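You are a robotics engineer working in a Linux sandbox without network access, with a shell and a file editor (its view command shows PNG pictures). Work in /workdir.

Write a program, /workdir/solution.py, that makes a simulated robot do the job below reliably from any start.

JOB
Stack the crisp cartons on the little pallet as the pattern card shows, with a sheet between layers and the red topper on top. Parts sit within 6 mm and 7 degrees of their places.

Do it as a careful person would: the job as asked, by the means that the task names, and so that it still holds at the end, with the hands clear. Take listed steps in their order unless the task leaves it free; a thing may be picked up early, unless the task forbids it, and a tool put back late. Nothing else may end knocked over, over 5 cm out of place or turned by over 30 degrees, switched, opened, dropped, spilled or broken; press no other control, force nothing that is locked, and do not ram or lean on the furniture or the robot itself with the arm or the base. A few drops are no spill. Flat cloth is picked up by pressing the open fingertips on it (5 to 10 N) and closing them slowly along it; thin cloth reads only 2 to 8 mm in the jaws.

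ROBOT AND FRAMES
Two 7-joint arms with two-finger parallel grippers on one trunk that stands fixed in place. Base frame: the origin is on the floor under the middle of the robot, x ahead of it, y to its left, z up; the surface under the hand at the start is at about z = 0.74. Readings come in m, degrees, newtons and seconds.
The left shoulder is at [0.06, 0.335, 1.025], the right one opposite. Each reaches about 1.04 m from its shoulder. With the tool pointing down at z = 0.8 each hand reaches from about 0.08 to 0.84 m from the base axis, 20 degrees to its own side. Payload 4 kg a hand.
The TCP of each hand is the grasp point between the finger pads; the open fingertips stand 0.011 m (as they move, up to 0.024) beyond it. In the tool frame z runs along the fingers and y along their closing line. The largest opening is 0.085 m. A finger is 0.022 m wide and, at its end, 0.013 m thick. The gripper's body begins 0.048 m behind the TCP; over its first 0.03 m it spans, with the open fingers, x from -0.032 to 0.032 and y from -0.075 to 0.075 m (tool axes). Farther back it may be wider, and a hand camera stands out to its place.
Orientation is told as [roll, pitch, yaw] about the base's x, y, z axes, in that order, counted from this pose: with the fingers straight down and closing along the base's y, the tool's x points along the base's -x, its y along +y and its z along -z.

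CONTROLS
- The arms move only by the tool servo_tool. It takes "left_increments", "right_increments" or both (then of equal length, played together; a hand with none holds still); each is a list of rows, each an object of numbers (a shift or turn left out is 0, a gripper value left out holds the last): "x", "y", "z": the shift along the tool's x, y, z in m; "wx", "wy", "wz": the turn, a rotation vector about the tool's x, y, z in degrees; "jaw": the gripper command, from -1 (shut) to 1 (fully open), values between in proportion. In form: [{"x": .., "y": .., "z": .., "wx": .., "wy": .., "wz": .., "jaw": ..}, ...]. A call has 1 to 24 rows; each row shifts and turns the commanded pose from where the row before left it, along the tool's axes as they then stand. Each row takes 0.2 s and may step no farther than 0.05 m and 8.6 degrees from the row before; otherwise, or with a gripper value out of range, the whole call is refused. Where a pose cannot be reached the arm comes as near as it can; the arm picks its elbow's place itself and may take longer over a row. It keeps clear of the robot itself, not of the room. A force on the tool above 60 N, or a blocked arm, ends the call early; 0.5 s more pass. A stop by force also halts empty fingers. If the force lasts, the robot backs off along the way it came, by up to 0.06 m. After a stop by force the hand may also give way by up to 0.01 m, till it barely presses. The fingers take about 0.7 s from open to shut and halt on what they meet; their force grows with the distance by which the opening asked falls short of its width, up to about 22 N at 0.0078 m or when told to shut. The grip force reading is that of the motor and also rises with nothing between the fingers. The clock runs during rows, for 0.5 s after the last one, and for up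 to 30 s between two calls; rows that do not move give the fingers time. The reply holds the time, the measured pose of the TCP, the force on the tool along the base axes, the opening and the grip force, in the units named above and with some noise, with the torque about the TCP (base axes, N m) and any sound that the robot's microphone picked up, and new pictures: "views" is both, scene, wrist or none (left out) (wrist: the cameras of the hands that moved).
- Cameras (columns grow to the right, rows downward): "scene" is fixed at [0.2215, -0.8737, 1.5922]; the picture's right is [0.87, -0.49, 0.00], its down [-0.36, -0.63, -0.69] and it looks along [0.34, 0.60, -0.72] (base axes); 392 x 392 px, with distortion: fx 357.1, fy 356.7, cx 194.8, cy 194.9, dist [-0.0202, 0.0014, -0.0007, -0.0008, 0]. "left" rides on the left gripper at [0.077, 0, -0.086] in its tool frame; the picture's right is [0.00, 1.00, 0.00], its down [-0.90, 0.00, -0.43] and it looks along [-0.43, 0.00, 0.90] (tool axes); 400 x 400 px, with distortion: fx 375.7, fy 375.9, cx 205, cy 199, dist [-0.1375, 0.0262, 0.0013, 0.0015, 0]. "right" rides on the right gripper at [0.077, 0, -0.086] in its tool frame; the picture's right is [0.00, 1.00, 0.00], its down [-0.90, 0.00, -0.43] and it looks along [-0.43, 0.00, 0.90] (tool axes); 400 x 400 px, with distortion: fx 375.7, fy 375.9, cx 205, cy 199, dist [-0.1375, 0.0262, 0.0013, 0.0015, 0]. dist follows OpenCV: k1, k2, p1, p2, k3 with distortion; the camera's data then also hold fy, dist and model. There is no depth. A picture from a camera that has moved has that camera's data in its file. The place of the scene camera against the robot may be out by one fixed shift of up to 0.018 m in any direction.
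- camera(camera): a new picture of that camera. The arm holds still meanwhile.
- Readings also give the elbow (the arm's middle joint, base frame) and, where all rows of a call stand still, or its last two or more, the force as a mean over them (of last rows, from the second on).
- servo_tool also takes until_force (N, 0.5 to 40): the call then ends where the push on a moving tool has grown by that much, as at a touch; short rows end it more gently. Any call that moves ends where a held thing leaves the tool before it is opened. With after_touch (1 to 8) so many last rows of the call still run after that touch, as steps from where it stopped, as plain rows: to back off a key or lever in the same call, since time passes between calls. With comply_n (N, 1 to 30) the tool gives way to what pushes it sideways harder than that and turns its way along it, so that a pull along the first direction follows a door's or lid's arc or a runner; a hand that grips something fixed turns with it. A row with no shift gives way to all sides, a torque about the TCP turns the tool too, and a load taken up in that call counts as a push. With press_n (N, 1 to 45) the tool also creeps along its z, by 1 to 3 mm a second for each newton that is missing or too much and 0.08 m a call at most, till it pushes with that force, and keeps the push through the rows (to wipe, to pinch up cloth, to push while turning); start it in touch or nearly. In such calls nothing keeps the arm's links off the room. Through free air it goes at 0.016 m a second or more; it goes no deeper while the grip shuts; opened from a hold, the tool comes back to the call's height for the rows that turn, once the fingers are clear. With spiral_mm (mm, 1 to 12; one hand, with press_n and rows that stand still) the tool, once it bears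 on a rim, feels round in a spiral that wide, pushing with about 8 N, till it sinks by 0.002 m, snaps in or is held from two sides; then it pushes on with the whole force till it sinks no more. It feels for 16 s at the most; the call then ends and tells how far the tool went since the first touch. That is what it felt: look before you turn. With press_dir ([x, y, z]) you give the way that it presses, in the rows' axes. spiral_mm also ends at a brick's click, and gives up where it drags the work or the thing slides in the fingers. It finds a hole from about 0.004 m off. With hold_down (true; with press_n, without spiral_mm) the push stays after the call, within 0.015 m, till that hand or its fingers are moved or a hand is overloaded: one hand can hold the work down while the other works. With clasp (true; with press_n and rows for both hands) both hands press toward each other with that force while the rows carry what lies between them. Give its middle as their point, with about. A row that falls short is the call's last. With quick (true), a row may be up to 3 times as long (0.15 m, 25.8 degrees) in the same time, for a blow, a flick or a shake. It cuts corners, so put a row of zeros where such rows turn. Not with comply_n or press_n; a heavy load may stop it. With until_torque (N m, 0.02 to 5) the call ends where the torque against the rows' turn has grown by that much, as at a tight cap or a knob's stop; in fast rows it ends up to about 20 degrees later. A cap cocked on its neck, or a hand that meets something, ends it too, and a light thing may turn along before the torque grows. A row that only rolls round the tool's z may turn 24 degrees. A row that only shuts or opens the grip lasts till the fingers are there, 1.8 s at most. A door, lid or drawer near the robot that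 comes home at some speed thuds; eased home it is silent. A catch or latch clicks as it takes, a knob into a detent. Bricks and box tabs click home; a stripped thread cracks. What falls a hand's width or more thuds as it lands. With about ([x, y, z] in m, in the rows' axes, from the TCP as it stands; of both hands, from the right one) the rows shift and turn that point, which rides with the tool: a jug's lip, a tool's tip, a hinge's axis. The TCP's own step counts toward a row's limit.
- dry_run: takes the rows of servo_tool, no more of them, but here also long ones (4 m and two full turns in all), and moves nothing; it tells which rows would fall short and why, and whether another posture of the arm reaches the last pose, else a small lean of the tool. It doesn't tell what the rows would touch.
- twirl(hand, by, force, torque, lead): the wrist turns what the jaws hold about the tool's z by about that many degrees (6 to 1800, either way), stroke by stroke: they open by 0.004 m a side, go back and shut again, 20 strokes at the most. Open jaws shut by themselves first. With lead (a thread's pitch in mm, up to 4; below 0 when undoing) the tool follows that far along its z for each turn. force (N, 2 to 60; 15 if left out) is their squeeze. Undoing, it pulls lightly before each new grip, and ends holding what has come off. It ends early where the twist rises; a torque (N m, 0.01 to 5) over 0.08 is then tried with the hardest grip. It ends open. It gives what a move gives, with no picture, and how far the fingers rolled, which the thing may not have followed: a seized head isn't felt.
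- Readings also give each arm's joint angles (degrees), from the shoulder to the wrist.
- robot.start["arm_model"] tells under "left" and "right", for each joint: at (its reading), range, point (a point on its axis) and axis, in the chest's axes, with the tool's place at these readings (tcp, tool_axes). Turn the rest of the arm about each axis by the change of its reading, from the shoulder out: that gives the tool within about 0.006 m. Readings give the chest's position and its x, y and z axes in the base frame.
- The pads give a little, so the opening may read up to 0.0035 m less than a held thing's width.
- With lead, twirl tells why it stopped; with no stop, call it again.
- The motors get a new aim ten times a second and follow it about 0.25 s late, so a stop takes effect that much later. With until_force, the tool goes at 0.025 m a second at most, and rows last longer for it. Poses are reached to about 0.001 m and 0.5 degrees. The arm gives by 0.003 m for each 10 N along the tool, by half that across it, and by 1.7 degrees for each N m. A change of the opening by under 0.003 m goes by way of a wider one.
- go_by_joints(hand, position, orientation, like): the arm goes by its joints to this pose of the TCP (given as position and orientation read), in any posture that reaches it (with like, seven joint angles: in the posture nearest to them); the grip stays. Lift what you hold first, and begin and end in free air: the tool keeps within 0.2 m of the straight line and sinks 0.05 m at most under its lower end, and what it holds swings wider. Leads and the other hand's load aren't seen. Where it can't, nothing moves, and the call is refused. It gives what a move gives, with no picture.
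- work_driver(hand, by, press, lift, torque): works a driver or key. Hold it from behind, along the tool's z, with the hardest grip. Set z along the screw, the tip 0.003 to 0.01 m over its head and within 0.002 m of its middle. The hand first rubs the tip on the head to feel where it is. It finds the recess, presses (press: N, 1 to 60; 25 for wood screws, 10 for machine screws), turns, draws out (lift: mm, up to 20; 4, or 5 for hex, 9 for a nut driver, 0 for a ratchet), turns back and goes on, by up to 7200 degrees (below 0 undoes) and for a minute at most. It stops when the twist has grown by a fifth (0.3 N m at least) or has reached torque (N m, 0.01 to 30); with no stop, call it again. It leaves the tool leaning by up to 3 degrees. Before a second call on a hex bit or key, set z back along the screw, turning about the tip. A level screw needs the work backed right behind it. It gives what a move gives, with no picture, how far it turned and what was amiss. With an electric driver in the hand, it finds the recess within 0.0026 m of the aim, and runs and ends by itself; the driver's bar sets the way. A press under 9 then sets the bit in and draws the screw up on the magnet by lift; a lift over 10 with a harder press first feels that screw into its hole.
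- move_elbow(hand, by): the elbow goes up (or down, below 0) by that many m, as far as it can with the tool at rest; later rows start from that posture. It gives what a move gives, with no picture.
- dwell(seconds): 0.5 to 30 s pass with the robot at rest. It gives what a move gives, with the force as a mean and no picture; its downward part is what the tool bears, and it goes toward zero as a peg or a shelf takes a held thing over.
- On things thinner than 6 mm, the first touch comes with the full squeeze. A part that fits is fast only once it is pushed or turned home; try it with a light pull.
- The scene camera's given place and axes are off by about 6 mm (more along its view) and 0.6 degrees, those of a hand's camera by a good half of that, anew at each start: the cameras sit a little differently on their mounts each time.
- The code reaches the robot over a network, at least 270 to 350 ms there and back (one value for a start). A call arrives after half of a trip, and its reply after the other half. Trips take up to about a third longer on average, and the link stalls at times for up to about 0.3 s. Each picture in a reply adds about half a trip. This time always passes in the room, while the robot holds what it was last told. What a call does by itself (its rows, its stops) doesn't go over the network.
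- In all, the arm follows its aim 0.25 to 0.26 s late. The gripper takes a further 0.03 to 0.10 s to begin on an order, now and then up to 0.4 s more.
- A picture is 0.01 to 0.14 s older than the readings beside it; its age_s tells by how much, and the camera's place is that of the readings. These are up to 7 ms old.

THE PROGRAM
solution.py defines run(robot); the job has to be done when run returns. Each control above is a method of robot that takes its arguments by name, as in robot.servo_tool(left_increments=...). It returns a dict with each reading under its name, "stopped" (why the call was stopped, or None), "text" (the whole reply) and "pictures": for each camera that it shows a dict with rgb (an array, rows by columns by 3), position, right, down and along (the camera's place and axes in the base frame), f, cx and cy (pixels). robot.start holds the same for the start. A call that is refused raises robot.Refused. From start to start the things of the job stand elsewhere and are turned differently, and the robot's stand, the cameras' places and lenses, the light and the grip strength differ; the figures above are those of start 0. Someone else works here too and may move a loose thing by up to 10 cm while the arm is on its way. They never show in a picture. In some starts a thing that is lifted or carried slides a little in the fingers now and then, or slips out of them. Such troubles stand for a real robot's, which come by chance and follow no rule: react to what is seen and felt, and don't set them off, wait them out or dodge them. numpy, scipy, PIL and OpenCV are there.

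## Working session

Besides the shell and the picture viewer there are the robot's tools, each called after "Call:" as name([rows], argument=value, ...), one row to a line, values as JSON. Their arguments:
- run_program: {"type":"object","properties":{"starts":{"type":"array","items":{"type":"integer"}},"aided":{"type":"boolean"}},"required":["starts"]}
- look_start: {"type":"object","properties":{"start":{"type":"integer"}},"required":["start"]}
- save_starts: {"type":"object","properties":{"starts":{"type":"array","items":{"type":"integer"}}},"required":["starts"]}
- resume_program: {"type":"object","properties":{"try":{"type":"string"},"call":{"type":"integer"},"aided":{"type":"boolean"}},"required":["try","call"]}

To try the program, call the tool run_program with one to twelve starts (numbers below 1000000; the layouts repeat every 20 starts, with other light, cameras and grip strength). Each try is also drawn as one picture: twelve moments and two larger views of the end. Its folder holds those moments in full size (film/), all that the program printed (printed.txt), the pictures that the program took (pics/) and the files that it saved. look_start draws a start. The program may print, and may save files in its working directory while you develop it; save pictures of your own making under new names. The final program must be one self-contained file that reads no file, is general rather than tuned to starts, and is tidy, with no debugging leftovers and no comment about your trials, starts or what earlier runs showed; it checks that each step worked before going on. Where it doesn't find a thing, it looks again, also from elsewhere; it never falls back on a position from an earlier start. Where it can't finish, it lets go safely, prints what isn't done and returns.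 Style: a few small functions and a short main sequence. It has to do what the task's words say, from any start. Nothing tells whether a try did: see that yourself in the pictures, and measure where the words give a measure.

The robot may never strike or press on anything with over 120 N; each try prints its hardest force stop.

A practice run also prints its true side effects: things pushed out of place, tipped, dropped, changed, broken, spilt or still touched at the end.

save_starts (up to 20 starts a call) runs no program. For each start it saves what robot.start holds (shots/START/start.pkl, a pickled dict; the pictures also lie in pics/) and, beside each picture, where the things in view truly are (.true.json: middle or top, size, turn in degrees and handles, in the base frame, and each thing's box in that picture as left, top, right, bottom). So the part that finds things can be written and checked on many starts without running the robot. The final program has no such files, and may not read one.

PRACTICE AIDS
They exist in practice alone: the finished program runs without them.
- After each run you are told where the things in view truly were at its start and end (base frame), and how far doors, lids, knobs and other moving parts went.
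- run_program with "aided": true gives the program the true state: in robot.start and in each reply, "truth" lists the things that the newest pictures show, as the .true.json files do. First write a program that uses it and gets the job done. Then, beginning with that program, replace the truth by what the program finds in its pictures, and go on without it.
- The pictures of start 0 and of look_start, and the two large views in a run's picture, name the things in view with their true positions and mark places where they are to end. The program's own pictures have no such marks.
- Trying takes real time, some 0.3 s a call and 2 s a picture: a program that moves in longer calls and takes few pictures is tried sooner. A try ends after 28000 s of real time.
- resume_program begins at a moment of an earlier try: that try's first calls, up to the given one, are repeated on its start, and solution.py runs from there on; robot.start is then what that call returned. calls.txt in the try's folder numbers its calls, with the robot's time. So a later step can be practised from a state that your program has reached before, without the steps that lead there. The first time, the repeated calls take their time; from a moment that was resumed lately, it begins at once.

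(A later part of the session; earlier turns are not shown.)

```bash
cd /workdir; ls; wc -l src/*; cat src/d_job.py
```

```text
an1.py
build.py
cl.py
dev.py
e1.py
e2.py
e3.py
e4.py
e5.py
e6.py
e60.py
e61.py
e62.py
e63.py
e64.py
e65.py
e66.py
e67.py
ed.py
fallen.pkl
fallen0.pkl
final_021.py
firsts
fit1.pkl
gx.sh
gx_main.py
joints.pkl
lg.sh
mont.py
mv.py
pics
pv.py
rs.py
runs
shots
solution.py
src
src_011
src_013
src_015
src_017
src_019
src_020
src_021
src_022
src_022b
src_023
src_old
start0
t1.py
t10.py
t11.py
t12.py
t13.py
t14.py
t15.py
t16.py
t17.py
t18.py
t19.py
t2.py
t20.py
t21.py
t22.py
t23.py
t24.py
t25.py
t26.py
t27.py
t28.py
t29.py
t3.py
t30.py
t31.py
t32.py
t33.py
t34.py
t35.py
t36.py
t37.py
t38.py
t39.py
t4.py
t40.py
t41.py
t42.py
t43.py
t44.py
t45.py
t46.py
t47.py
t48.py
t49.py
t5.py
t50.py
t51.py
t52.py
t53.py
t54.py
t55.py
t56.py
t6.py
t7.py
t8.py
t9.py
tr.py
v
wrap.py
  185 src/a_geom.py
  479 src/b_vision.py
  338 src/c_motion.py
  572 src/d_job.py
 1574 total


# ---------------------------------------------------------------- the bench

STOCK = {"pallet": 1, **dict.fromkeys(COLOURS, 4), "sheet": 2, "topper": 1}
# The share of its edges that the pictures must bear out for a new find.
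FOUND = {"sheet": 0.63, "topper": 0.6, "pallet": 0.7, **dict.fromkeys(COLOURS, 0.7)}
# Places of the TCP (x, y, yaw) from which the hands look over the bench.
LOOKOUTS = {"right": ((0.50, -0.13, -20), (0.55, -0.15, -90), (0.55, -0.42, -90), (0.48, -0.50, -180),
                      (0.50, -0.20, -180), (0.42, -0.55, -270), (0.58, -0.33, -270)),
            "left": ((0.45, 0.00, 90), (0.58, 0.15, 90), (0.55, 0.26, 180),
                     (0.48, 0.05, 180), (0.41, 0.32, 270), (0.57, 0.15, 270))}


class Unfinished(Exception):
    """The job can't go on."""


class Bench:
    """The two arms and what is known about the things."""

    def __init__(self, robot):
        self.right, self.left = self.arms = Arm(robot, "right"), Arm(robot, "left")
        self.built, self.loose = [], []
        self.level = TABLE
        self.finished = []    # of each finished level: its parts, and the height that they stand on

    @property
    def things(self):
        return self.built + self.loose

    @property
    def uppermost(self):
        """The parts of the last finished level, which may still be pushed."""
        return self.finished[-1][0] if len(self.finished) > 1 else []

    def of(self, kind):
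        return [thing for thing in self.loose if thing.kind == kind]

    def park(self, arm):
        if np.linalg.norm((arm.tool - arm.home)[:3, 3]) > 0.05:
            try:
                arm.move(*arm.route(arm.home, self.things))
            finally:
                arm.unwind()

    def travel(self, arm, goal):
        """Brings the hand to the goal, or as near over it as is clear."""
        self.park(self.left if arm is self.right else self.right)
        arm.move(*arm.route(goal, [thing for thing in self.things if thing is not arm.load]))

    def look_from(self, arm, x, y, z, yaw):
        self.travel(arm, frame(x, y, z, yaw=yaw) @ FINGERS_DOWN)
        return arm.look()

    def look_over(self, attempt):
        views = []
        for arm in self.arms:
            arm.set_fingers(OPEN)
            step = attempt * np.array([-0.015, 0.05 * arm.sign, 0.02, 15 * arm.sign])
            views += [self.look_from(arm, *(x, y, 1.10, yaw) + step) for x, y, yaw in LOOKOUTS[arm.side]]
        return views

    def look_closely(self, arm, x, y, z):
        arm.set_fingers(OPEN)
        return [self.look_from(arm, x, y - 0.04 * side, z + 0.17, 90 * side) for side in (-1, 1)]

    def rough_finds(self, kind, views, count):
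        """Guesses at where things of this kind are, on the table or on the stack."""
        if kind == "pallet":
            return guesses(kind, frame(z=TABLE + PALLET_HEIGHT), TABLE + PALLET_HEIGHT, views, [], count)
        if kind == "sheet":
            standing, lying = frame(z=TABLE + 0.085, roll=90), frame(z=self.level + SHEET[2] / 2)
            return (guesses(kind, standing, TABLE + 0.125, views, self.things, count + 1)
                    + guesses(kind, lying, self.level + SHEET[2], views, self.things, 1))
        found = []
        for floor in {TABLE, max(TABLE, self.level - SKIRT * (kind == "topper"))}:
            if kind == "topper":
                plates = guesses(kind, frame(z=floor), floor + TOPPER_PLATE, views, self.things, 1)
                found += [Thing(kind, plate.pose @ frame(yaw=yaw)) for plate in plates for yaw in (0, 90)]
            else:
                found += guesses(kind, frame(z=floor + CARTON[2] / 2), floor + CARTON[2], views, self.things, count)
        return found

    def missing(self):
        return {kind: count - sum(thing.kind == kind for thing in self.things)
                for kind, count in STOCK.items() if sum(thing.kind == kind for thing in self.things) < count}

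    def has_room_for(self, find):
        """Whether a new find is clear of the known things, and not within the stack."""
        buried = (self.built and np.abs(find.place - self.built[0].place)[:2].max() < 0.085
                  and find.edges()[:, 2].max() < self.level)
        return not buried and not any(overlap(thing, find) for thing in self.things)

    def update(self, views):
        """Keeps the loose things that the pictures bear out, and finds the missing ones."""
        things = self.things
        self.loose = [thing for thing in self.loose if still_there(thing, views, things)]
        for part in self.uppermost:
            pose = part.pose
            if locate(part, views, things) < FOUND[part.kind]:
                part.pose = pose
        for kind, count in self.missing().items():
            finds = [(locate(find, views, [thing for thing in self.things if not overlap(thing, find)]), find)
                     for find in self.rough_finds(kind, views, count + 2)]
            if self.built and sum(share > 0.88 and self.has_room_for(find) for share, find in finds) < count:
                finds += [(share - 0.1, find) for share, find in strays(kind, views[-13:], self.things, 4)]
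            for share, find in sorted(finds, key=lambda pair: -pair[0]):
                if kind in self.missing() and share > FOUND[kind] and self.has_room_for(find):
                    face_up(find, views, self.things)
                    self.loose.append(find)

    def first_look(self):
        """Finds the things and, with the surest of them, the error of the cameras' mounts."""
        for arm in self.arms:
            arm.unwind()
        views = self.look_over(0)
        cameras = [arm.camera for arm in self.arms]
        for _ in range(3):
            cartons = [find for colour in COLOURS for find in self.rough_finds(colour, views, 4)]
            for camera in cameras:
                aim(camera, cartons, views)
        self.loose = cartons
        fit(cartons, views, reaches=(6, 6, 5, 5, 4, 4, 3, 2, 2), cameras=cameras)
        self.survey(views)
        if not self.of("pallet"):
            raise Unfinished("the pallet wasn't found")
        pallet = self.of("pallet")[0]
        views += self.look_closely(self.left, *pallet.place + (0, 0.25, 0.02))
        views += self.look_closely(self.right, *pallet.place)
        sure = [thing for thing in self.loose if thing.kind in ("pallet", *COLOURS)]
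        fit(sure, views, [thing for thing in self.loose if thing not in sure], (4, 3, 2, 2, 2), cameras=cameras)
        self.update(views)
        self.settle_level([pallet], pallet.place[2])
        if "sheet" not in self.missing():
            x, y, _ = np.mean([sheet.place for sheet in self.of("sheet")], axis=0)
            self.built.append(Thing("rack", frame(x, y, TABLE, yaw=angles(self.of("sheet")[0].pose)[2])))
        return frame(*pallet.place, yaw=angles(pallet.pose)[2] % 180 - 90)

    def survey(self, views=None):
        """Looks over the whole bench, and again from elsewhere while something is missing."""
        views = views or self.look_over(0)
        self.update(views)
        for attempt in (1, 2):
            if self.missing():
                views += self.look_over(attempt)
                self.update(views)

    def settle_level(self, parts, top):
        self.finished.append((parts, self.level))
        self.built += parts
        self.loose = [thing for thing in self.loose if thing not in parts]
        self.level = top

    def reopen_level(self):
        """Takes the uppermost level as unfinished again, unless something may lie or lean on it."""
        touched = any(distance(thing.edges(), boxes_of(self.uppermost)).min() < 0.005 for thing in self.loose)
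        if self.uppermost and not touched and not self.missing():
            parts, self.level = self.finished.pop()
            self.built = [thing for thing in self.built if thing not in parts]
            self.loose += parts


def overlap(one, other):
    core = other.place + (other.edges() - other.place) * (0.85 if other.kind in COLOURS else 1)
    return np.linalg.norm(one.place - other.place) < 0.03 or np.mean(distance(core, one.boxes()) < -0.003) > 0.05


# ---------------------------------------------------------------- handling

SEATED = 0.6    # the misfit up to which a part counts as in its place


def misfit(thing, place):
    """How far the thing is from its place, as a share of what is allowed."""
    error = inv(place) @ thing.pose
    period = 90 if thing.kind == "sheet" else 180
    turns = (angles(error) + (180, 180, period / 2)) % (360, 360, period) - (180, 180, period / 2)
    return max(np.linalg.norm(error[:3, 3]) / 0.006, np.abs(turns).max() / 7)


def centred(grip, meant):
    """The grip as the fingers make it: they leave only shifts and a turn in their own plane."""
    error = inv(meant) @ grip
    return meant @ frame(x=error[0, 3], z=error[2, 3], pitch=angles(error)[1])


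def squeezed(kind, width):
    """The opening to ask for. A harder grip dents a carton; in a softer one the fingers don't come to rest."""
    return max(width, 0.05) - 0.0036 if kind in COLOURS else max(0, width - 0.006)


def tip_up(bench, plan):
    """Raises a sheet that lies askew between the fingers, so that they don't lever on it as they shut."""
    arm, others = plan.arm, [thing for thing in bench.things if thing is not plan.thing]
    for tool, pose, askew in tipping(plan.thing, plan.grip):
        if hand_room(tool, arm.opening, others) < 0 or arm.feel(tool, 3):
            return
        plan.thing.pose = pose
        if askew:
            arm.set_fingers(plan.grip.width + 0.05 * np.tan(np.radians(askew)))


def pick_up(bench, plan):
    arm, thing, expected = plan.arm, plan.thing, plan.thing.pose
    thing.tried.append(plan.grip)
    bench.travel(arm, backed(grip_tool(thing, plan.grip), HOVER))
    arm.set_fingers(OPEN)
    if not still_there(thing, [arm.look()], bench.things) or misfit(thing, expected) > 1.5:
        raise Mishap(f"the {thing.kind} part isn't where it was")
    arm.set_fingers(plan.opening)
    tool = grip_tool(thing, plan.grip)
    arm.settle(backed(tool, HOVER), backed(tool, 0.04))
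    if arm.feel(tool, 4) > 0.005:
        arm.move(backed(arm.tool, HOVER))
        raise Mishap(f"the fingers landed on something at the {thing.kind} part")
    tip_up(bench, plan)
    arm.set_fingers(squeezed(thing.kind, plan.grip.width))
    arm.grip = centred(inv(thing.pose) @ arm.tool, plan.grip.pose)
    arm.taken = arm.look(), arm.tool @ inv(arm.grip)
    if not arm.holds or not sits_well(plan, bench.things):
        let_go(arm, plan.opening)
        raise Mishap(f"the {thing.kind} part wasn't gripped as meant")
    arm.load = thing


def sits_well(plan, things):
    """Whether the opening and the picture show the thing in the fingers about as it should be."""
    thing, (view, pose) = plan.thing, plan.arm.taken
    if thing.kind == "sheet" or has_fallen(thing):
        return True
    seen, others = Thing(thing.kind, pose), [other for other in things if other is not thing]
    share = locate(seen, [view], others, gripped, (0.04, 0.002, 0.006, 0.03))
    return (share > 0.35 and abs((inv(pose) @ seen.pose)[0, 3]) < 0.007
            and plan.arm.opening < plan.grip.width + 0.005)


def check_grip(arm):
    """Sees how the load sits in the fingers now; it may have slid."""
    view, thing = arm.look(), arm.load
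    seen = Thing(thing.kind, thing.pose)
    follow, least = (follow_slide, 0.85) if thing.kind in COLOURS else (follow_edges, 0.7)
    if follow(seen, *arm.taken, view) < least:
        raise Mishap(f"the {thing.kind} part has slid far in the fingers")
    arm.grip = centred(inv(seen.pose) @ arm.tool, arm.grip)
    thing.pose = arm.tool @ inv(arm.grip)


def let_go(arm, opening):
    arm.load = None
    arm.set_fingers(opening)
    arm.move(backed(arm.tool, HOVER + 0.01))


def lower(arm, place, rim):
    """Lowers the load till it stands; where it meets a rim, tries a little to each side."""
    for x, y in ((0, 0), (1, 1), (-1, -1), (1, -1), (-1, 1)):
        goal = shifted(place, 0.002 * x, 0.002 * y)
        check_grip(arm)
        arm.settle(shifted(goal @ arm.grip, z=rim + 0.006))
        if arm.feel(shifted(goal @ arm.grip, z=-0.025), 2.5) < 0.031:
            return
        arm.move(shifted(goal @ arm.grip, z=rim + 0.012))
    raise Mishap(f"the {arm.load.kind} part doesn't go down into its place")


def release(bench, plan):
    """Lets go of the thing and sees that it stays there."""
    arm, thing = plan.arm, plan.thing
    let_go(arm, plan.grip.width + RELEASE)
    thing.pose = plan.place
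    arm.set_fingers(OPEN)
    if not still_there(thing, [arm.look()], bench.things):
        raise Mishap(f"the {thing.kind} part isn't where it was set down")


def put_on_stack(bench, plan):
    arm, thing, place = plan.arm, plan.thing, plan.place
    rim = SKIRT * (thing.kind == "topper")
    bench.travel(arm, shifted(place @ arm.grip, z=rim + 0.03))
    check_grip(arm)
    if place_room(plan, arm.grip, bench.things) < 0:
        raise Mishap(f"the {thing.kind} part has slid too far to be set down here")
    arm.settle(shifted(place @ arm.grip, z=thing.place[2] - place[2, 3]))
    if arm.feel(shifted(place @ arm.grip, z=rim + 0.012), 3) > 0.005:
        raise Mishap(f"the {thing.kind} part landed on something")
    lower(arm, place, rim)
    release(bench, plan)


def put_on_table(bench, plan):
    arm, tool = plan.arm, plan.place @ plan.arm.grip
    bench.travel(arm, shifted(tool, z=0.03))
    arm.settle(shifted(tool, z=plan.thing.place[2] - plan.place[2, 3]))
    if not 0 < arm.feel(shifted(tool, z=-0.025), 2.5) < 0.025 + SAG:
        raise Mishap(f"the {plan.thing.kind} part doesn't come down on the table")
    release(bench, plan)


def carry(put, bench, plan):
    """Brings a thing to its place; if it can't be set down there, back to where it was."""
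    origin = plan.thing.pose
    pick_up(bench, plan)
    try:
        put(bench, plan)
        plan.thing.tried = []
    finally:
        if plan.arm.load:
            put_on_table(bench, plan._replace(place=origin))


def stack(bench, plan):
    carry(put_on_stack, bench, plan)


def set_aside(bench, plan):
    carry(put_on_table, bench, plan)


def push(bench, arm, opening, start, end):
    """Comes down beside a thing and pushes it, with the flank of the fingers."""
    bench.travel(arm, shifted(start, z=0.05))
    arm.set_fingers(opening)
    arm.settle(shifted(start, z=max(0.02, TABLE + 0.095 - start[2, 3])))
    if arm.feel(start, 2) < 0.003:
        arm.feel(end, 3)
        back = (start - end)[:3, 3]
        arm.move(shifted(arm.tool, *0.008 * back / np.linalg.norm(back)))
    arm.move(shifted(arm.tool, z=0.05))


def shove(bench, plan):
    push(bench, plan.arm, plan.opening, grip_tool(plan.thing, plan.grip), plan.place @ plan.grip.pose)
    plan.thing.pose = plan.place
    if not still_there(plan.thing, bench.look_closely(plan.arm, *plan.thing.place + (0, 0, 0.05)), bench.things):
        raise Mishap(f"the {plan.thing.kind} part isn't where it was pushed to")


def find_on_stack(bench, sheet):
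    views = bench.look_closely(bench.right, *bench.built[0].place[:2], bench.level)
    if locate(sheet, views, bench.things, spread=(0.04, 0.04, 0.5)) < FOUND["sheet"]:
        raise Mishap("the sheet isn't on the stack")


def lay_sheet(bench, plan):
    """Lays a sheet on the stack, far edge first, and draws the finger from under the near one."""
    arm, sheet, standing = plan.arm, plan.thing, stands_up(plan.thing)
    x, y, _ = bench.built[0].place
    pick_up(bench, plan)
    if standing:
        arm.move(shifted(arm.tool, z=0.055), shifted(arm.tool, *(x + 0.13, y - 0.04, 1.09) - arm.tool[:3, 3]))
    else:
        arm.move(shifted(arm.tool, *clearest_lift(arm, bench.things)))
    tool = plan.place @ arm.grip
    bench.travel(arm, tool)
    arm.settle(shifted(tool, z=0.025))
    arm.feel(tool, 2)
    arm.load = None
    arm.set_fingers(OPEN)
    arm.feel(shifted(arm.tool, z=-0.025), 3)
    arm.move(shifted(arm.tool, y=-0.05), shifted(arm.tool, y=-0.06, z=0.10))
    sheet.pose = shifted(bench.built[0].pose, y=-0.025, z=bench.level + SHEET[2] / 2 - bench.built[0].place[2])
    find_on_stack(bench, sheet)


def square_sheet(bench, sheet, place):
    """Pushes the edge that sticks out most till it is flush with the cartons."""
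    arm = bench.right
    sides = [frame(*place[:3, 3], yaw=angles(place)[2] + yaw) for yaw in (0, 90, 180, 270)]
    out, side = max(((apply(inv(side), sheet.edges())[:, 0].max(), side) for side in sides), key=lambda pair: pair[0])
    start, flush = (side @ frame(x=edge + 0.011, z=fingertip(OPEN) - 0.008)
                    for edge in (out + 0.008, SHEET[0] / 2 + 0.001))
    turn = min((frame(yaw=yaw) @ FINGERS_DOWN for yaw in (0, 180)),
               key=lambda turn: arm.strain(start @ turn) + (turn[0, 0] > 0) * 0.1)
    push(bench, arm, OPEN, start @ turn, flush @ turn)
    find_on_stack(bench, sheet)


def set_down(arm):
    """Lowers whatever the hand still holds onto what is under it, and lets go."""
    if arm.load:
        arm.feel(shifted(arm.tool, z=TABLE + 0.03 - arm.tool[2, 3]), 3)
        let_go(arm, OPEN)


def recover(bench):
    for arm in bench.arms:
        set_down(arm)
        bench.park(arm)
    bench.survey()
    bench.reopen_level()


# ---------------------------------------------------------------- choosing the next move

UPRIGHT = [frame(z=TABLE + CARTON[2] / 2, yaw=yaw) for yaw in (0, 90, 180, 270)]
# On either end, with the top looking at the robot or to a side.
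ON_END = [frame(z=TABLE + CARTON[0] / 2, pitch=90, yaw=yaw) @ frame(yaw=end)
          for yaw in (90, 180, 270) for end in (0, 180)]


def has_fallen(thing):
    return thing.kind in COLOURS and thing.pose[2, 2] < 0.995


def stands_up(sheet):
    return abs(sheet.pose[2, 2]) < 0.2


def first(options):
    return next(filter(None, options), None)


def stacking(bench, candidates, places):
    """The best way to fill the first of the places that leaves the others easy to reach."""
    costs = np.array([[least_strain(bench.arms, thing, place) for place in places[1:]] for thing in candidates])
    picks = []
    for i, thing in enumerate(candidates):
        rest = np.delete(costs, i, axis=0)
        later = rest[linear_sum_assignment(rest)].sum()
        picks += [pick._replace(cost=pick.cost + later)
                  for pick in pickups(bench.arms, thing, grips(thing.kind, True), bench.things)]
    return best_plan(picks, [places[0], places[0] @ frame(yaw=180)], bench.things, stack)


def laying(bench, sheets, places):
    """The best way to bring the first sheet aslant over the stack, its far edge a little short of its place."""
    sheet = sheets[0]
    aslant = places[0] @ frame(0, SHEET[1] / 2 - 0.022, 0.006, roll=-25) @ frame(y=-SHEET[1] / 2)
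    places = [aslant @ frame(roll=roll, yaw=yaw) for roll in (0, 180) for yaw in (0, 90, 180, 270)]
    choices = ([pick._replace(cost=pick.cost + 12 * (closing_room(pick, bench.things) < 0.003))
                for pick in pickups([bench.right], sheet, grips("sheet", plain), bench.things)]
               for plain in (stands_up(sheet), False))
    return first(best_plan(picks, places, bench.things, lay_sheet) for picks in choices)


def moves_aside(bench, carton, lies):
    """Ways to stand the carton on free parts of the table, those nearest to the pallet first."""
    x, y, _ = bench.built[0].place
    picks = pickups(bench.arms, carton, grips(carton.kind, False), bench.things)
    for aside, ahead, side in itertools.product(np.arange(0.2, 0.56, 0.05), np.arange(-0.06, 0.19, 0.06), (1, -1)):
        places = [shifted(lie, x + ahead, y + side * aside) for lie in lies]
        places = [place for place in places if thing_room(carton, place, bench.things) > 0.025]
        yield best_plan(picks, places, bench.things, set_aside)


def shoves(bench, carton):
    """Ways to push a carton that is hemmed in along its length."""
    for length, yaw in itertools.product((0.04, 0.07, 0.10), (0, 180)):
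        ahead = frame(*carton.place[:2], TABLE + 0.063, yaw=angles(carton.pose)[2] + yaw)
        behind = [inv(carton.pose) @ ahead @ frame(x=-CARTON[0] / 2 - 0.017, yaw=turn) @ FINGERS_DOWN
                  for turn in (0, 180)]
        place = shifted(carton.pose, *length * ahead[:3, 0])
        x, y, _ = place[:3, 3] - bench.built[0].place
        if carton.place[2] < TABLE + 0.036 and -0.13 < x < 0.23 and abs(y) < 0.56:
            picks = pickups(bench.arms, carton, [Grip(0, pose, 0.005, 0) for pose in behind], bench.things, [RELEASE])
            yield best_plan(picks, [place], bench.things, shove)


def leading_to(goal, plans):
    """The first of these plans after which the goal can be planned."""
    for plan in itertools.islice(filter(None, plans), 6):
        before, plan.thing.pose = plan.thing.pose, plan.place
        possible, plan.thing.pose = goal(), before
        if possible:
            return plan
    return None


def righting(bench, carton):
    """A way to stand a fallen carton upright, or else on its end, from where that can be done."""
    def upright():
        return first(moves_aside(bench, carton, UPRIGHT))
    return upright() or leading_to(upright, moves_aside(bench, carton, ON_END))


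def making_room(bench, goal, spots):
    """A move of a carton near these spots after which the goal can be planned."""
    def nearness(thing):
        return np.linalg.norm(thing.place - spots, axis=1).min()
    cartons = sorted((thing for thing in bench.loose if thing.kind in COLOURS and nearness(thing) < 0.16), key=nearness)
    return (first(leading_to(goal, moves_aside(bench, carton, UPRIGHT)) for carton in cartons)
            or first(leading_to(goal, shoves(bench, carton)) for carton in cartons))


def next_move(bench, candidates, places):
    """Rights a fallen carton, or else brings a part to the first of the places; makes room if need be."""
    goals = [(partial(righting, bench, thing), [thing.place]) for thing in bench.loose if has_fallen(thing)]
    standing = [thing for thing in candidates if not has_fallen(thing)]
    bring = laying if candidates[0].kind == "sheet" else stacking
    goals.append((partial(bring, bench, standing, places), [places[0][:3, 3], *(thing.place for thing in standing)]))
    return first(goal() or making_room(bench, goal, spots) for goal, spots in goals)


# ---------------------------------------------------------------- the job

ATTEMPTS = 16


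def pattern(pallet):
    """The levels of the stack from the bottom up: kind, places and the height of the top."""
    base = pallet
    for colour, hand in LAYERS:
        if base is not pallet:
            yield "sheet", [shifted(base, z=SHEET[2] / 2)], base[2, 3] + SHEET[2]
            base = shifted(base, z=SHEET[2])
        yield colour, [base @ frame(yaw=hand * yaw) @ frame(PINWHEEL[1], hand * PINWHEEL[0], CARTON[2] / 2, yaw=90)
                       for yaw in (0, 90, 180, 270)], base[2, 3] + CARTON[2]
        base = shifted(base, z=CARTON[2])
    yield "topper", [base @ frame(z=-SKIRT, yaw=90)], base[2, 3] - SKIRT + TOPPER_HEIGHT


def seated_at(bench, kind, places):
    return [thing for thing in bench.of(kind) if min(misfit(thing, place) for place in places) < SEATED]


def next_step(bench, kind, places, top):
    """Brings one part of this level. Gives True once a look from above shows all in their places."""
    seated = seated_at(bench, kind, places)
    empty = [place for place in places if all(misfit(thing, place) >= SEATED for thing in seated)]
    candidates = [thing for thing in bench.of(kind) if thing not in seated]
    if not empty:
        views = bench.look_closely(bench.right, *bench.built[0].place[:2], top - 0.02)
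        if not all(still_there(thing, views, bench.things) for thing in seated):
            raise Mishap(f"a {kind} part isn't where it was set down")
        return seated_at(bench, kind, places) == seated
    if not candidates:
        raise Mishap(f"a {kind} part wasn't found")
    candidates.sort(key=lambda thing: np.linalg.norm(thing.place - empty[0][:3, 3]))
    if kind == "sheet" and abs(candidates[0].place[2] - empty[0][2, 3]) < 0.006 and candidates[0].pose[2, 2] > 0.99:
        square_sheet(bench, candidates[0], empty[0])
        return False
    plan = next_move(bench, candidates, empty)
    if not plan:
        raise Mishap(f"no way was found to bring a {kind} part")
    plan.act(bench, plan)
    return False


def build_level(bench, kind, places, top):
    for _ in range(len(places) + 12):
        if next_step(bench, kind, places, top):
            return bench.settle_level(seated_at(bench, kind, places), top)
    raise Unfinished(f"a {kind} part stays out of its place")


def build(bench, levels):
    """Builds level on level. After a mishap it looks over the bench and goes on from what it finds."""
    for attempt in range(ATTEMPTS):
        try:
            if attempt:
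                recover(bench)
            for level in levels[len(bench.finished) - 1:]:
                build_level(bench, *level)
            return
        except Mishap as mishap:
            print("Mishap:", mishap)
    raise Unfinished("there were too many mishaps")


def run(robot):
    bench = Bench(robot)
    try:
        build(bench, list(pattern(bench.first_look())))
        print("The stack is complete.")
    except (Unfinished, Mishap, robot.Refused) as reason:
        undone = [kind for kind, _, _ in pattern(frame())][max(len(bench.finished) - 1, 0):]
        print(f"Not done, because {reason}: the levels", ", ".join(undone))
    for arm in bench.arms:
        with suppress(Mishap, robot.Refused):
            set_down(arm)
            bench.park(arm)
```

```bash
cd /workdir; cat src/c_motion.py; cat t52.py
```

```text
# ---------------------------------------------------------------- moving

WRIST = 0.31              # from the TCP back to the middle of the wrist
UPPER_ARM, FOREARM = 0.4208, 0.3143
REACH = (0.255, 0.730)    # of the wrist from the shoulder
MARGIN = 0.025            # kept round everything on the way
SAG = 0.03                # kept under a load besides
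HOVER = 0.06              # over a grip, for a last look
OPEN = 0.085
POSTURE = (-40, 19, -5, 77, 2, 84, 66)    # the joints of a parked arm


class Mishap(Exception):
    """A step didn't work; the job may go on after another look."""


@lru_cache(maxsize=None)
def hand_points(opening):
    return box_edges(hand_shape(opening), 0.008)[0]


def headroom(points, things):
    """How far these points have to rise to pass over the things and over any stray carton."""
    floor = np.full(len(points), TABLE + CARTON[2])
    for at, half in boxes_of(things):
        top = at[2, 3] + np.abs(at[2, :3]) @ half
        if top > floor.min() + 0.002:
            over = distance(points * (1, 1, 0) + (0, 0, at[2, 3]), [(at, half)]) < MARGIN
            floor[over] = np.maximum(floor[over], top)
    return np.max(floor + MARGIN - points[:, 2])


def rows_through(tools):
    """Rows for servo_tool that lead from the first of these poses straight through the others."""
    rows = []
    for last, tool in zip(tools, tools[1:]):
        step = inv(last) @ tool
        turn = Rotation.from_matrix(step[:3, :3]).as_rotvec(degrees=True)
        count = int(max(np.linalg.norm(step[:3, 3]) / 0.04, np.linalg.norm(turn) / 8.4)) + 1
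        for i in range(count):
            shift = Rotation.from_rotvec(-turn * i / count, degrees=True).apply(step[:3, 3])
            rows.append(dict(zip(("x", "y", "z", "wx", "wy", "wz"), (np.r_[shift, turn] / count).tolist())))
    return rows


class Arm:
    def __init__(self, robot, side):
        self.robot, self.side, self.reading = robot, side, robot.start
        self.sign = 1 if side == "left" else -1
        self.shoulder = np.array([0.06, 0.335 * self.sign, 1.025])
        self.home = frame(0.42, 0.60 * self.sign, 1.08, yaw=150 * self.sign) @ FINGERS_DOWN
        self.camera = Camera(apply(inv(self.tool), robot.start["pictures"][side]["position"]))
        self.asked = OPEN   # the opening last asked for
        self.load = None    # the thing in the fingers
        self.grip = None    # the tool's pose in that thing's frame
        self.taken = None   # the hand's picture of the thing as it was gripped, and its pose then

    @property
    def tool(self):
        position, orientation = (self.reading[f"{self.side}_{name}"] for name in ("position", "orientation"))
        return frame(*position, *orientation) @ FINGERS_DOWN

    @property
    def opening(self):
        return self.reading[f"{self.side}_grip_width"]

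    @property
    def holds(self):
        return self.opening > self.asked + 0.0012

    def bearing(self, tool):
        """The wrist's place from the shoulder, and how far the last joint is wound up (0 to 360)."""
        wrist = apply(tool, (0, 0, -WRIST)) - self.shoulder
        heading = np.degrees(np.arctan2(wrist[1], wrist[0]))
        return wrist, (self.sign * (angles(tool @ FINGERS_DOWN)[2] - heading) + 20) % 360 - 20, heading

    def wrist_joints(self, tool):
        """How far the wrist is bent and rolled at this pose, with the elbow up."""
        wrist = apply(tool, (0, 0, -WRIST)) - self.shoulder
        span = np.linalg.norm(wrist)
        ahead = wrist / span
        down = (ahead * ahead[2] - (0, 0, 1)) / np.hypot(*ahead[:2])
        angle = np.arccos((FOREARM ** 2 + span ** 2 - UPPER_ARM ** 2) / (2 * FOREARM * span))
        x, y, z = (np.cos(angle) * ahead + np.sin(angle) * down) @ tool[:3, :3]
        return np.degrees([np.arctan2(np.hypot(x, y), z), abs(np.arctan2(y, x))])

    def strain(self, tool):
        """0 for a pose that is easy to work at, more near the arm's limits, infinite beyond them."""
        tilt = np.degrees(np.arccos(np.clip(-tool[2, 2], -1, 1)))
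        if tilt > 75 or tool[0, 2] < -0.45:
            return np.inf
        wrist, wind, _ = self.bearing(tool)
        low, high = np.linalg.norm(wrist), np.linalg.norm(wrist + (0, 0, CARTON[2] + MARGIN + SAG))
        at_other_arm = wrist[0] < 0 or np.hypot(wrist[0], wrist[1] + 2 * self.shoulder[1]) < 0.2
        if low < REACH[0] or max(low, high) > REACH[1] or abs(wind - 180) > 145 or at_other_arm:
            return np.inf
        bend, roll = self.wrist_joints(tool)
        if bend > 106 or roll > 150:
            return np.inf
        stretch = max(0, high - 0.67) + max(0, 0.29 - np.hypot(*wrist[:2]))
        return stretch / 0.04 + (roll / 155) ** 6 + (tilt / 24) ** 2

    def outline(self, tool):
        """Points on the hand, and on the load as low as it may come by sliding."""
        points = apply(tool, hand_points(round(self.opening, 3)))
        if self.load:
            points = np.vstack([points, apply(shifted(tool @ inv(self.grip), z=-SAG), EDGES[self.load.kind][0])])
        return points

    def within_reach(self, tool):
        """The pose, drawn in if the arm is too short for it, and turned outward if the wrist can't bend so far."""
        x, y, z = apply(tool, (0, 0, -WRIST)) - self.shoulder
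        excess = max(0, 1 - np.sqrt((REACH[1] ** 2 - z * z) / (x * x + y * y)))
        tool = shifted(tool, -excess * x, -excess * y)
        outward = np.array([y, -x, 0]) @ tool[:3, :3] / np.hypot(x, y)
        turned = (nudged(tool, (0, 0, 0, *angle * outward)) for angle in np.radians(range(0, 50, 2)))
        return next((pose for pose in turned if self.wrist_joints(pose)[0] < 113), tool)

    def swing(self, goal):
        """Poses that lead round the shoulder to the goal."""
        ends = []
        for tool in (self.tool, goal):
            x, y, _ = tool[:3, 3] - self.shoulder
            _, wind, heading = self.bearing(tool)
            ends.append(np.r_[np.hypot(x, y), np.arctan2(y, x), tool[2, 3],
                              angles(tool @ FINGERS_DOWN)[:2], heading + self.sign * wind])
        count = int(max(np.linalg.norm((goal - self.tool)[:3, 3]) / 0.028,
                        np.linalg.norm((ends[1] - ends[0])[3:]) / 8)) + 2
        line, done = np.linspace(*ends, count), np.linspace(0, 1, count)[:, None]
        haste = max(1, abs(ends[1][5] - ends[0][5]) / 90)    # a long turn is made with the fingers down
        line[:, 3:5] = sum(end[3:5] * np.maximum(1 - haste * way, 0) for end, way in zip(ends, (done, 1 - done)))
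        return [frame(*self.shoulder[:2] + radius * np.array([np.cos(swing), np.sin(swing)]), *rest) @ FINGERS_DOWN
                for radius, swing, *rest in line]

    def raised(self, tools, things):
        """These poses, just high enough to clear everything."""
        needed = [tool[2, 3] + max(0, headroom(self.outline(tool), things)) for tool in tools]
        apart = np.abs(np.arange(len(tools)) - np.arange(len(tools))[:, None])
        heights = (needed - 0.025 * np.maximum(apart - 1, 0)).max(1)
        return [self.within_reach(shifted(tool, z=height - tool[2, 3])) for tool, height in zip(tools, heights)]

    def route(self, goal, things):
        """The way to the goal: straight up, and over everything."""
        tools = self.raised(self.swing(goal), things)
        lift = shifted(self.tool, z=min(0.08, tools[0][2, 3] - self.tool[2, 3]))
        return [self.within_reach(lift), *tools]

    def play(self, rows, **options):
        """Runs the rows; gives why they were stopped, if they were."""
        self.reading = self.robot.servo_tool(**{f"{self.side}_increments": rows}, **options)
        if self.load:
            self.load.pose = self.tool @ inv(self.grip)
            if not self.holds:
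                lost, self.load = self.load, None
                lost.pose = frame(z=-1)
                raise Mishap(f"the {lost.kind} part left the fingers")
        return self.reading["stopped"]

    def move(self, *tools):
        while tools:
            rows = np.cumsum([len(rows_through(ends)) for ends in zip((self.tool, *tools), tools)])
            leg = tools[:max(1, np.sum(rows <= 24))]
            tools = tools[len(leg):]
            if self.play(rows_through([self.tool, *leg])):
                raise Mishap("the hand met something on its way")
            if np.linalg.norm((leg[-1] - self.tool)[:3, 3]) > 0.03:
                raise Mishap("the hand doesn't reach its way")

    def settle(self, *tools):
        for _ in range(4):
            self.move(*tools)
            tools, error = tools[-1:], inv(tools[-1]) @ self.tool
            if np.linalg.norm(error[:3, 3]) < 0.0007 and np.abs(angles(error)).max() < 0.5:
                return
        if np.linalg.norm(error[:3, 3]) > 0.003:
            raise Mishap("the hand doesn't reach its place")

    def feel(self, tool, force):
        """Goes slowly to this pose or to a touch; gives the distance that a touch has left."""
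        for legs in range(int(np.linalg.norm((tool - self.tool)[:3, 3]) / 0.04) + 1, 0, -1):
            goal = shifted(tool, *(self.tool - tool)[:3, 3] * (legs - 1) / legs)
            if self.play(rows_through([self.tool, goal]), until_force=force):
                return np.linalg.norm((tool - self.tool)[:3, 3])
        return 0

    def unwind(self):
        """Goes home by the joints, high over the bench, if the arm is in an unusual posture."""
        if np.abs(np.subtract(self.reading[f"{self.side}_joint angles"], POSTURE)).max() > 60:
            with suppress(Mishap, self.robot.Refused):
                self.move(shifted(self.tool, z=max(0, 1.12 - self.tool[2, 3])))
                self.reading = self.robot.go_by_joints(
                    hand=self.side, position=(self.home[:3, 3] + (0, 0, 0.04)).tolist(),
                    orientation=angles(self.home @ FINGERS_DOWN).tolist(), like=list(POSTURE))

    def set_fingers(self, opening):
        self.asked = opening
        if abs(opening - self.opening) > 0.001:
            self.play([{"jaw": 2 * opening / OPEN - 1}, {"x": 0}])

    def look(self):
        self.play([{"x": 0}] * 2, views="wrist")
        return View(self.reading["pictures"][self.side], self.camera, self.tool, self.opening)


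# ---------------------------------------------------------------- planning

DEPTH = 0.010      # of the TCP under the top of what it grips
RELEASE = 0.010    # how much wider than a thing the fingers open to let it go
PLAYS = (0.005, 0.008, 0.012, 0.017, 0.025, 0.05)    # how much wider they may come to grip it
SHIFTS = (0, 0.014, 0.028, 0.040, 0.055, 0.072)      # of a grip from the middle of a thing

# The tool's pose in the thing's frame, and the angle by which the fingers may come askew.
Grip = namedtuple("Grip", "cost pose width slant")
Plan = namedtuple("Plan", "cost arm thing grip opening place act", defaults=(None, None))


@lru_cache(maxsize=None)
def grips(kind, plain):
    """The ways to grip such a thing; plain ones come from its top, near its middle."""
    middle, size = SHAPES[kind][-1]
    shifts, leans = (SHIFTS[:2], (0, 25)) if plain else (SHIFTS, (0, 25, 45))
    slants = (0, 20, 40) if kind == "sheet" and not plain else (0,)
    choices = [np.union1d(values, np.negative(values)) for values in (shifts, leans, slants)]
    found = []
    for turn in Rotation.create_group("O").as_matrix().round():
        side = frame(*middle)
        side[:3, :3] = turn
        length, width, height = np.abs(size @ turn)
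        if width < 0.07 and (turn[2, 2] > 0 or kind == "sheet" or not plain):
            found += [Grip(abs(shift) / 0.02 + abs(slant) / 8,
                           side @ frame(x=shift, z=height / 2 - DEPTH, pitch=lean) @ FINGERS_DOWN, width, slant)
                      for shift, lean, slant in itertools.product(*choices) if abs(shift) < length / 2 - 0.005]
    return found


def grip_tool(thing, grip):
    return thing.pose @ grip.pose @ frame(roll=grip.slant) if grip.slant else thing.pose @ grip.pose


def tipping(sheet, grip):
    """Steps that raise a lying sheet about its far edge into the plane of fingers that stand askew to it.

    Gives the tool's pose, the sheet's pose and the angle left between them."""
    square, hinge, way = sheet.pose @ grip.pose, frame(z=SHEET[0] - DEPTH), np.sign(grip.slant)
    if way * square[2, 1] > 0.2:
        for left in range(abs(grip.slant) - 10, -1, -10):
            tipped = square @ hinge @ frame(roll=grip.slant - way * left) @ inv(hinge)
            yield tipped @ frame(roll=way * left), tipped @ inv(grip.pose), left


def around(point, things):
    return [thing for thing in things if np.linalg.norm((thing.place - point)[:2]) < 0.26]


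def hand_room(tool, opening, things):
    """The least distance of the hand from the things and the table."""
    near, points = around(apply(tool, (0, 0, -0.08)), things), apply(tool, hand_points(round(opening, 3)))
    edges = np.vstack([np.zeros((1, 3))] + [thing.edges() for thing in near])
    return min(points[:, 2].min() - TABLE, distance(points, boxes_of(near)).min(),
               distance(edges, boxes_at(tool, hand_shape(opening))).min())


def thing_room(thing, place, things):
    """The least distance of the thing, at this place, from what stands beside it."""
    edges = Thing(thing.kind, place).edges()
    floor = edges[:, 2].min() + SKIRT * (thing.kind == "topper") + 0.005
    beside = [other for other in around(place[:3, 3], things) if other.edges()[:, 2].max() > floor]
    return distance(edges, boxes_of(beside, but=thing)).min()


def place_room(plan, grip, things):
    """The least room round the hand and the thing when it is set down."""
    others = [other for other in things if other is not plan.thing]
    return min(hand_room(plan.place @ grip, plan.grip.width + RELEASE, others),
               thing_room(plan.thing, plan.place, others) + 0.002)


def closing_room(plan, things):
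    """The least room round the hand while the fingers shut on a sheet."""
    others = [other for other in things if other is not plan.thing]
    tools = [grip_tool(plan.thing, plan.grip), *(step[0] for step in tipping(plan.thing, plan.grip))]
    openings = np.linspace(plan.opening, plan.grip.width, 3)
    return min(hand_room(tool, opening, others) for tool in tools for opening in openings)


def clearest_lift(arm, things):
    """The shift upward along which the hand and its load keep farthest from the things."""
    others = [other for other in around(arm.load.place, things) if other is not arm.load]

    def room(shift):
        load = Thing(arm.load.kind, shifted(arm.load.pose, *shift))
        gaps = [min(distance(load.edges(), other.boxes()).min(), distance(other.edges(), load.boxes()).min())
                for other in others] + [hand_room(shifted(arm.tool, *shift), arm.opening, others)]
        return np.minimum(gaps, 0.015).sum() - 0.15 * np.abs(shift[:2]).sum()

    shifts = np.array([(x, y, 0.055) for x, y in itertools.product((0, -0.02, 0.02), repeat=2)])
    return max(shifts, key=lambda shift: sum(room(share * shift) for share in (0.25, 0.5, 1)))


def tightness(room):
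    return np.inf if room < 0.0013 else max(0, 0.008 - room) / 0.003


def pickups(arms, thing, choices, things, plays=PLAYS):
    """Those of these grips that an arm reaches and has room for, as plans without a place."""
    found = []
    for grip in choices:
        tool = grip_tool(thing, grip)
        strains = {arm: arm.strain(tool) for arm in arms}
        if min(strains.values()) < np.inf:
            openings = [min(OPEN, grip.width + play) for play in plays]
            rooms = [min(hand_room(tool, opening, things), 0.012) for opening in openings]
            cost = grip.cost + tightness(max(rooms)) + 3 * sum(tried is grip for tried in thing.tried)
            found += [Plan(cost + strain, arm, thing, grip, openings[np.argmax(rooms)])
                      for arm, strain in strains.items() if cost + strain < np.inf]
    return found


def best_plan(picks, places, things, act):
    """The cheapest way to go on from one of these pickups to one of these places."""
    options = [pick._replace(cost=pick.cost + pick.arm.strain(place @ pick.grip.pose), place=place, act=act)
               for pick in picks for place in places]
    best, least = None, np.inf
    for plan in sorted(options, key=lambda plan: plan.cost):
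        if plan.cost < least:
            cost = plan.cost + tightness(place_room(plan, plan.grip.pose, things))
            if cost < least:
                best, least = plan._replace(cost=cost), cost
    return best


def least_strain(arms, thing, place):
    """A rough cost of bringing the thing to this place, by reach alone."""
    straight = [grip.pose for grip in grips(thing.kind, True) if grip.cost == 0 and grip.pose[2, 2] < -0.99]
    return min(6, *(sum(min(arm.strain(pose @ grip) for grip in straight) for pose in (thing.pose, place))
                    for arm in arms))
from dev import *
from tr import start
np.set_printoptions(precision=1,suppress=True,linewidth=200)
class Rob: start=start(0)
for d,c in [('037_start3354',30),('035_start3354',331),('035_start3396',228),('035_start3396',188)]+[x for x in [('018_start725',250),('018_start736',326),('019_start753',533),('019_start742',287)]]:
    L=pickle.load(open('runs/%s/log.pkl'%d,'rb'))
    S=[k for n,name,k,r in L if name=='state' and n<=c]
    if not S: print(d,'no state'); continue
    state=S[-1]
    b=Bench(Rob); b.built=[Thing(*x) for x in state['built']]; b.loose=[Thing(*x) for x in state['loose']]; b.level=state['level']
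    pal=frame(*b.built[0].place,yaw=angles(b.built[0].pose)[2]%180-90)
    lv=list(pattern(pal)); pl=lv[3 if b.level>.88 else 1][1]
    sheet=min(b.of('sheet'),key=lambda t:np.linalg.norm(t.place-pl[0][:3,3]))
    t0=time.time(); plan=laying(b,[sheet],pl)
    print(d,sheet.place*1e3,sheet.pose[:3,2]*100,'%.0fs'%(time.time()-t0))
    if plan:
        grip=plan.grip; T=grip_tool(sheet,grip)
        print('  cost %.1f'%plan.cost,grip.cost,grip.slant,T[:3,3]*1e3,T[:3,2]*100,plan.opening,'room %.1f'%(closing_room(plan,b.things)*1e3),[s[0][:3,3]*1e3 for s in tipping(sheet,grip)])
```

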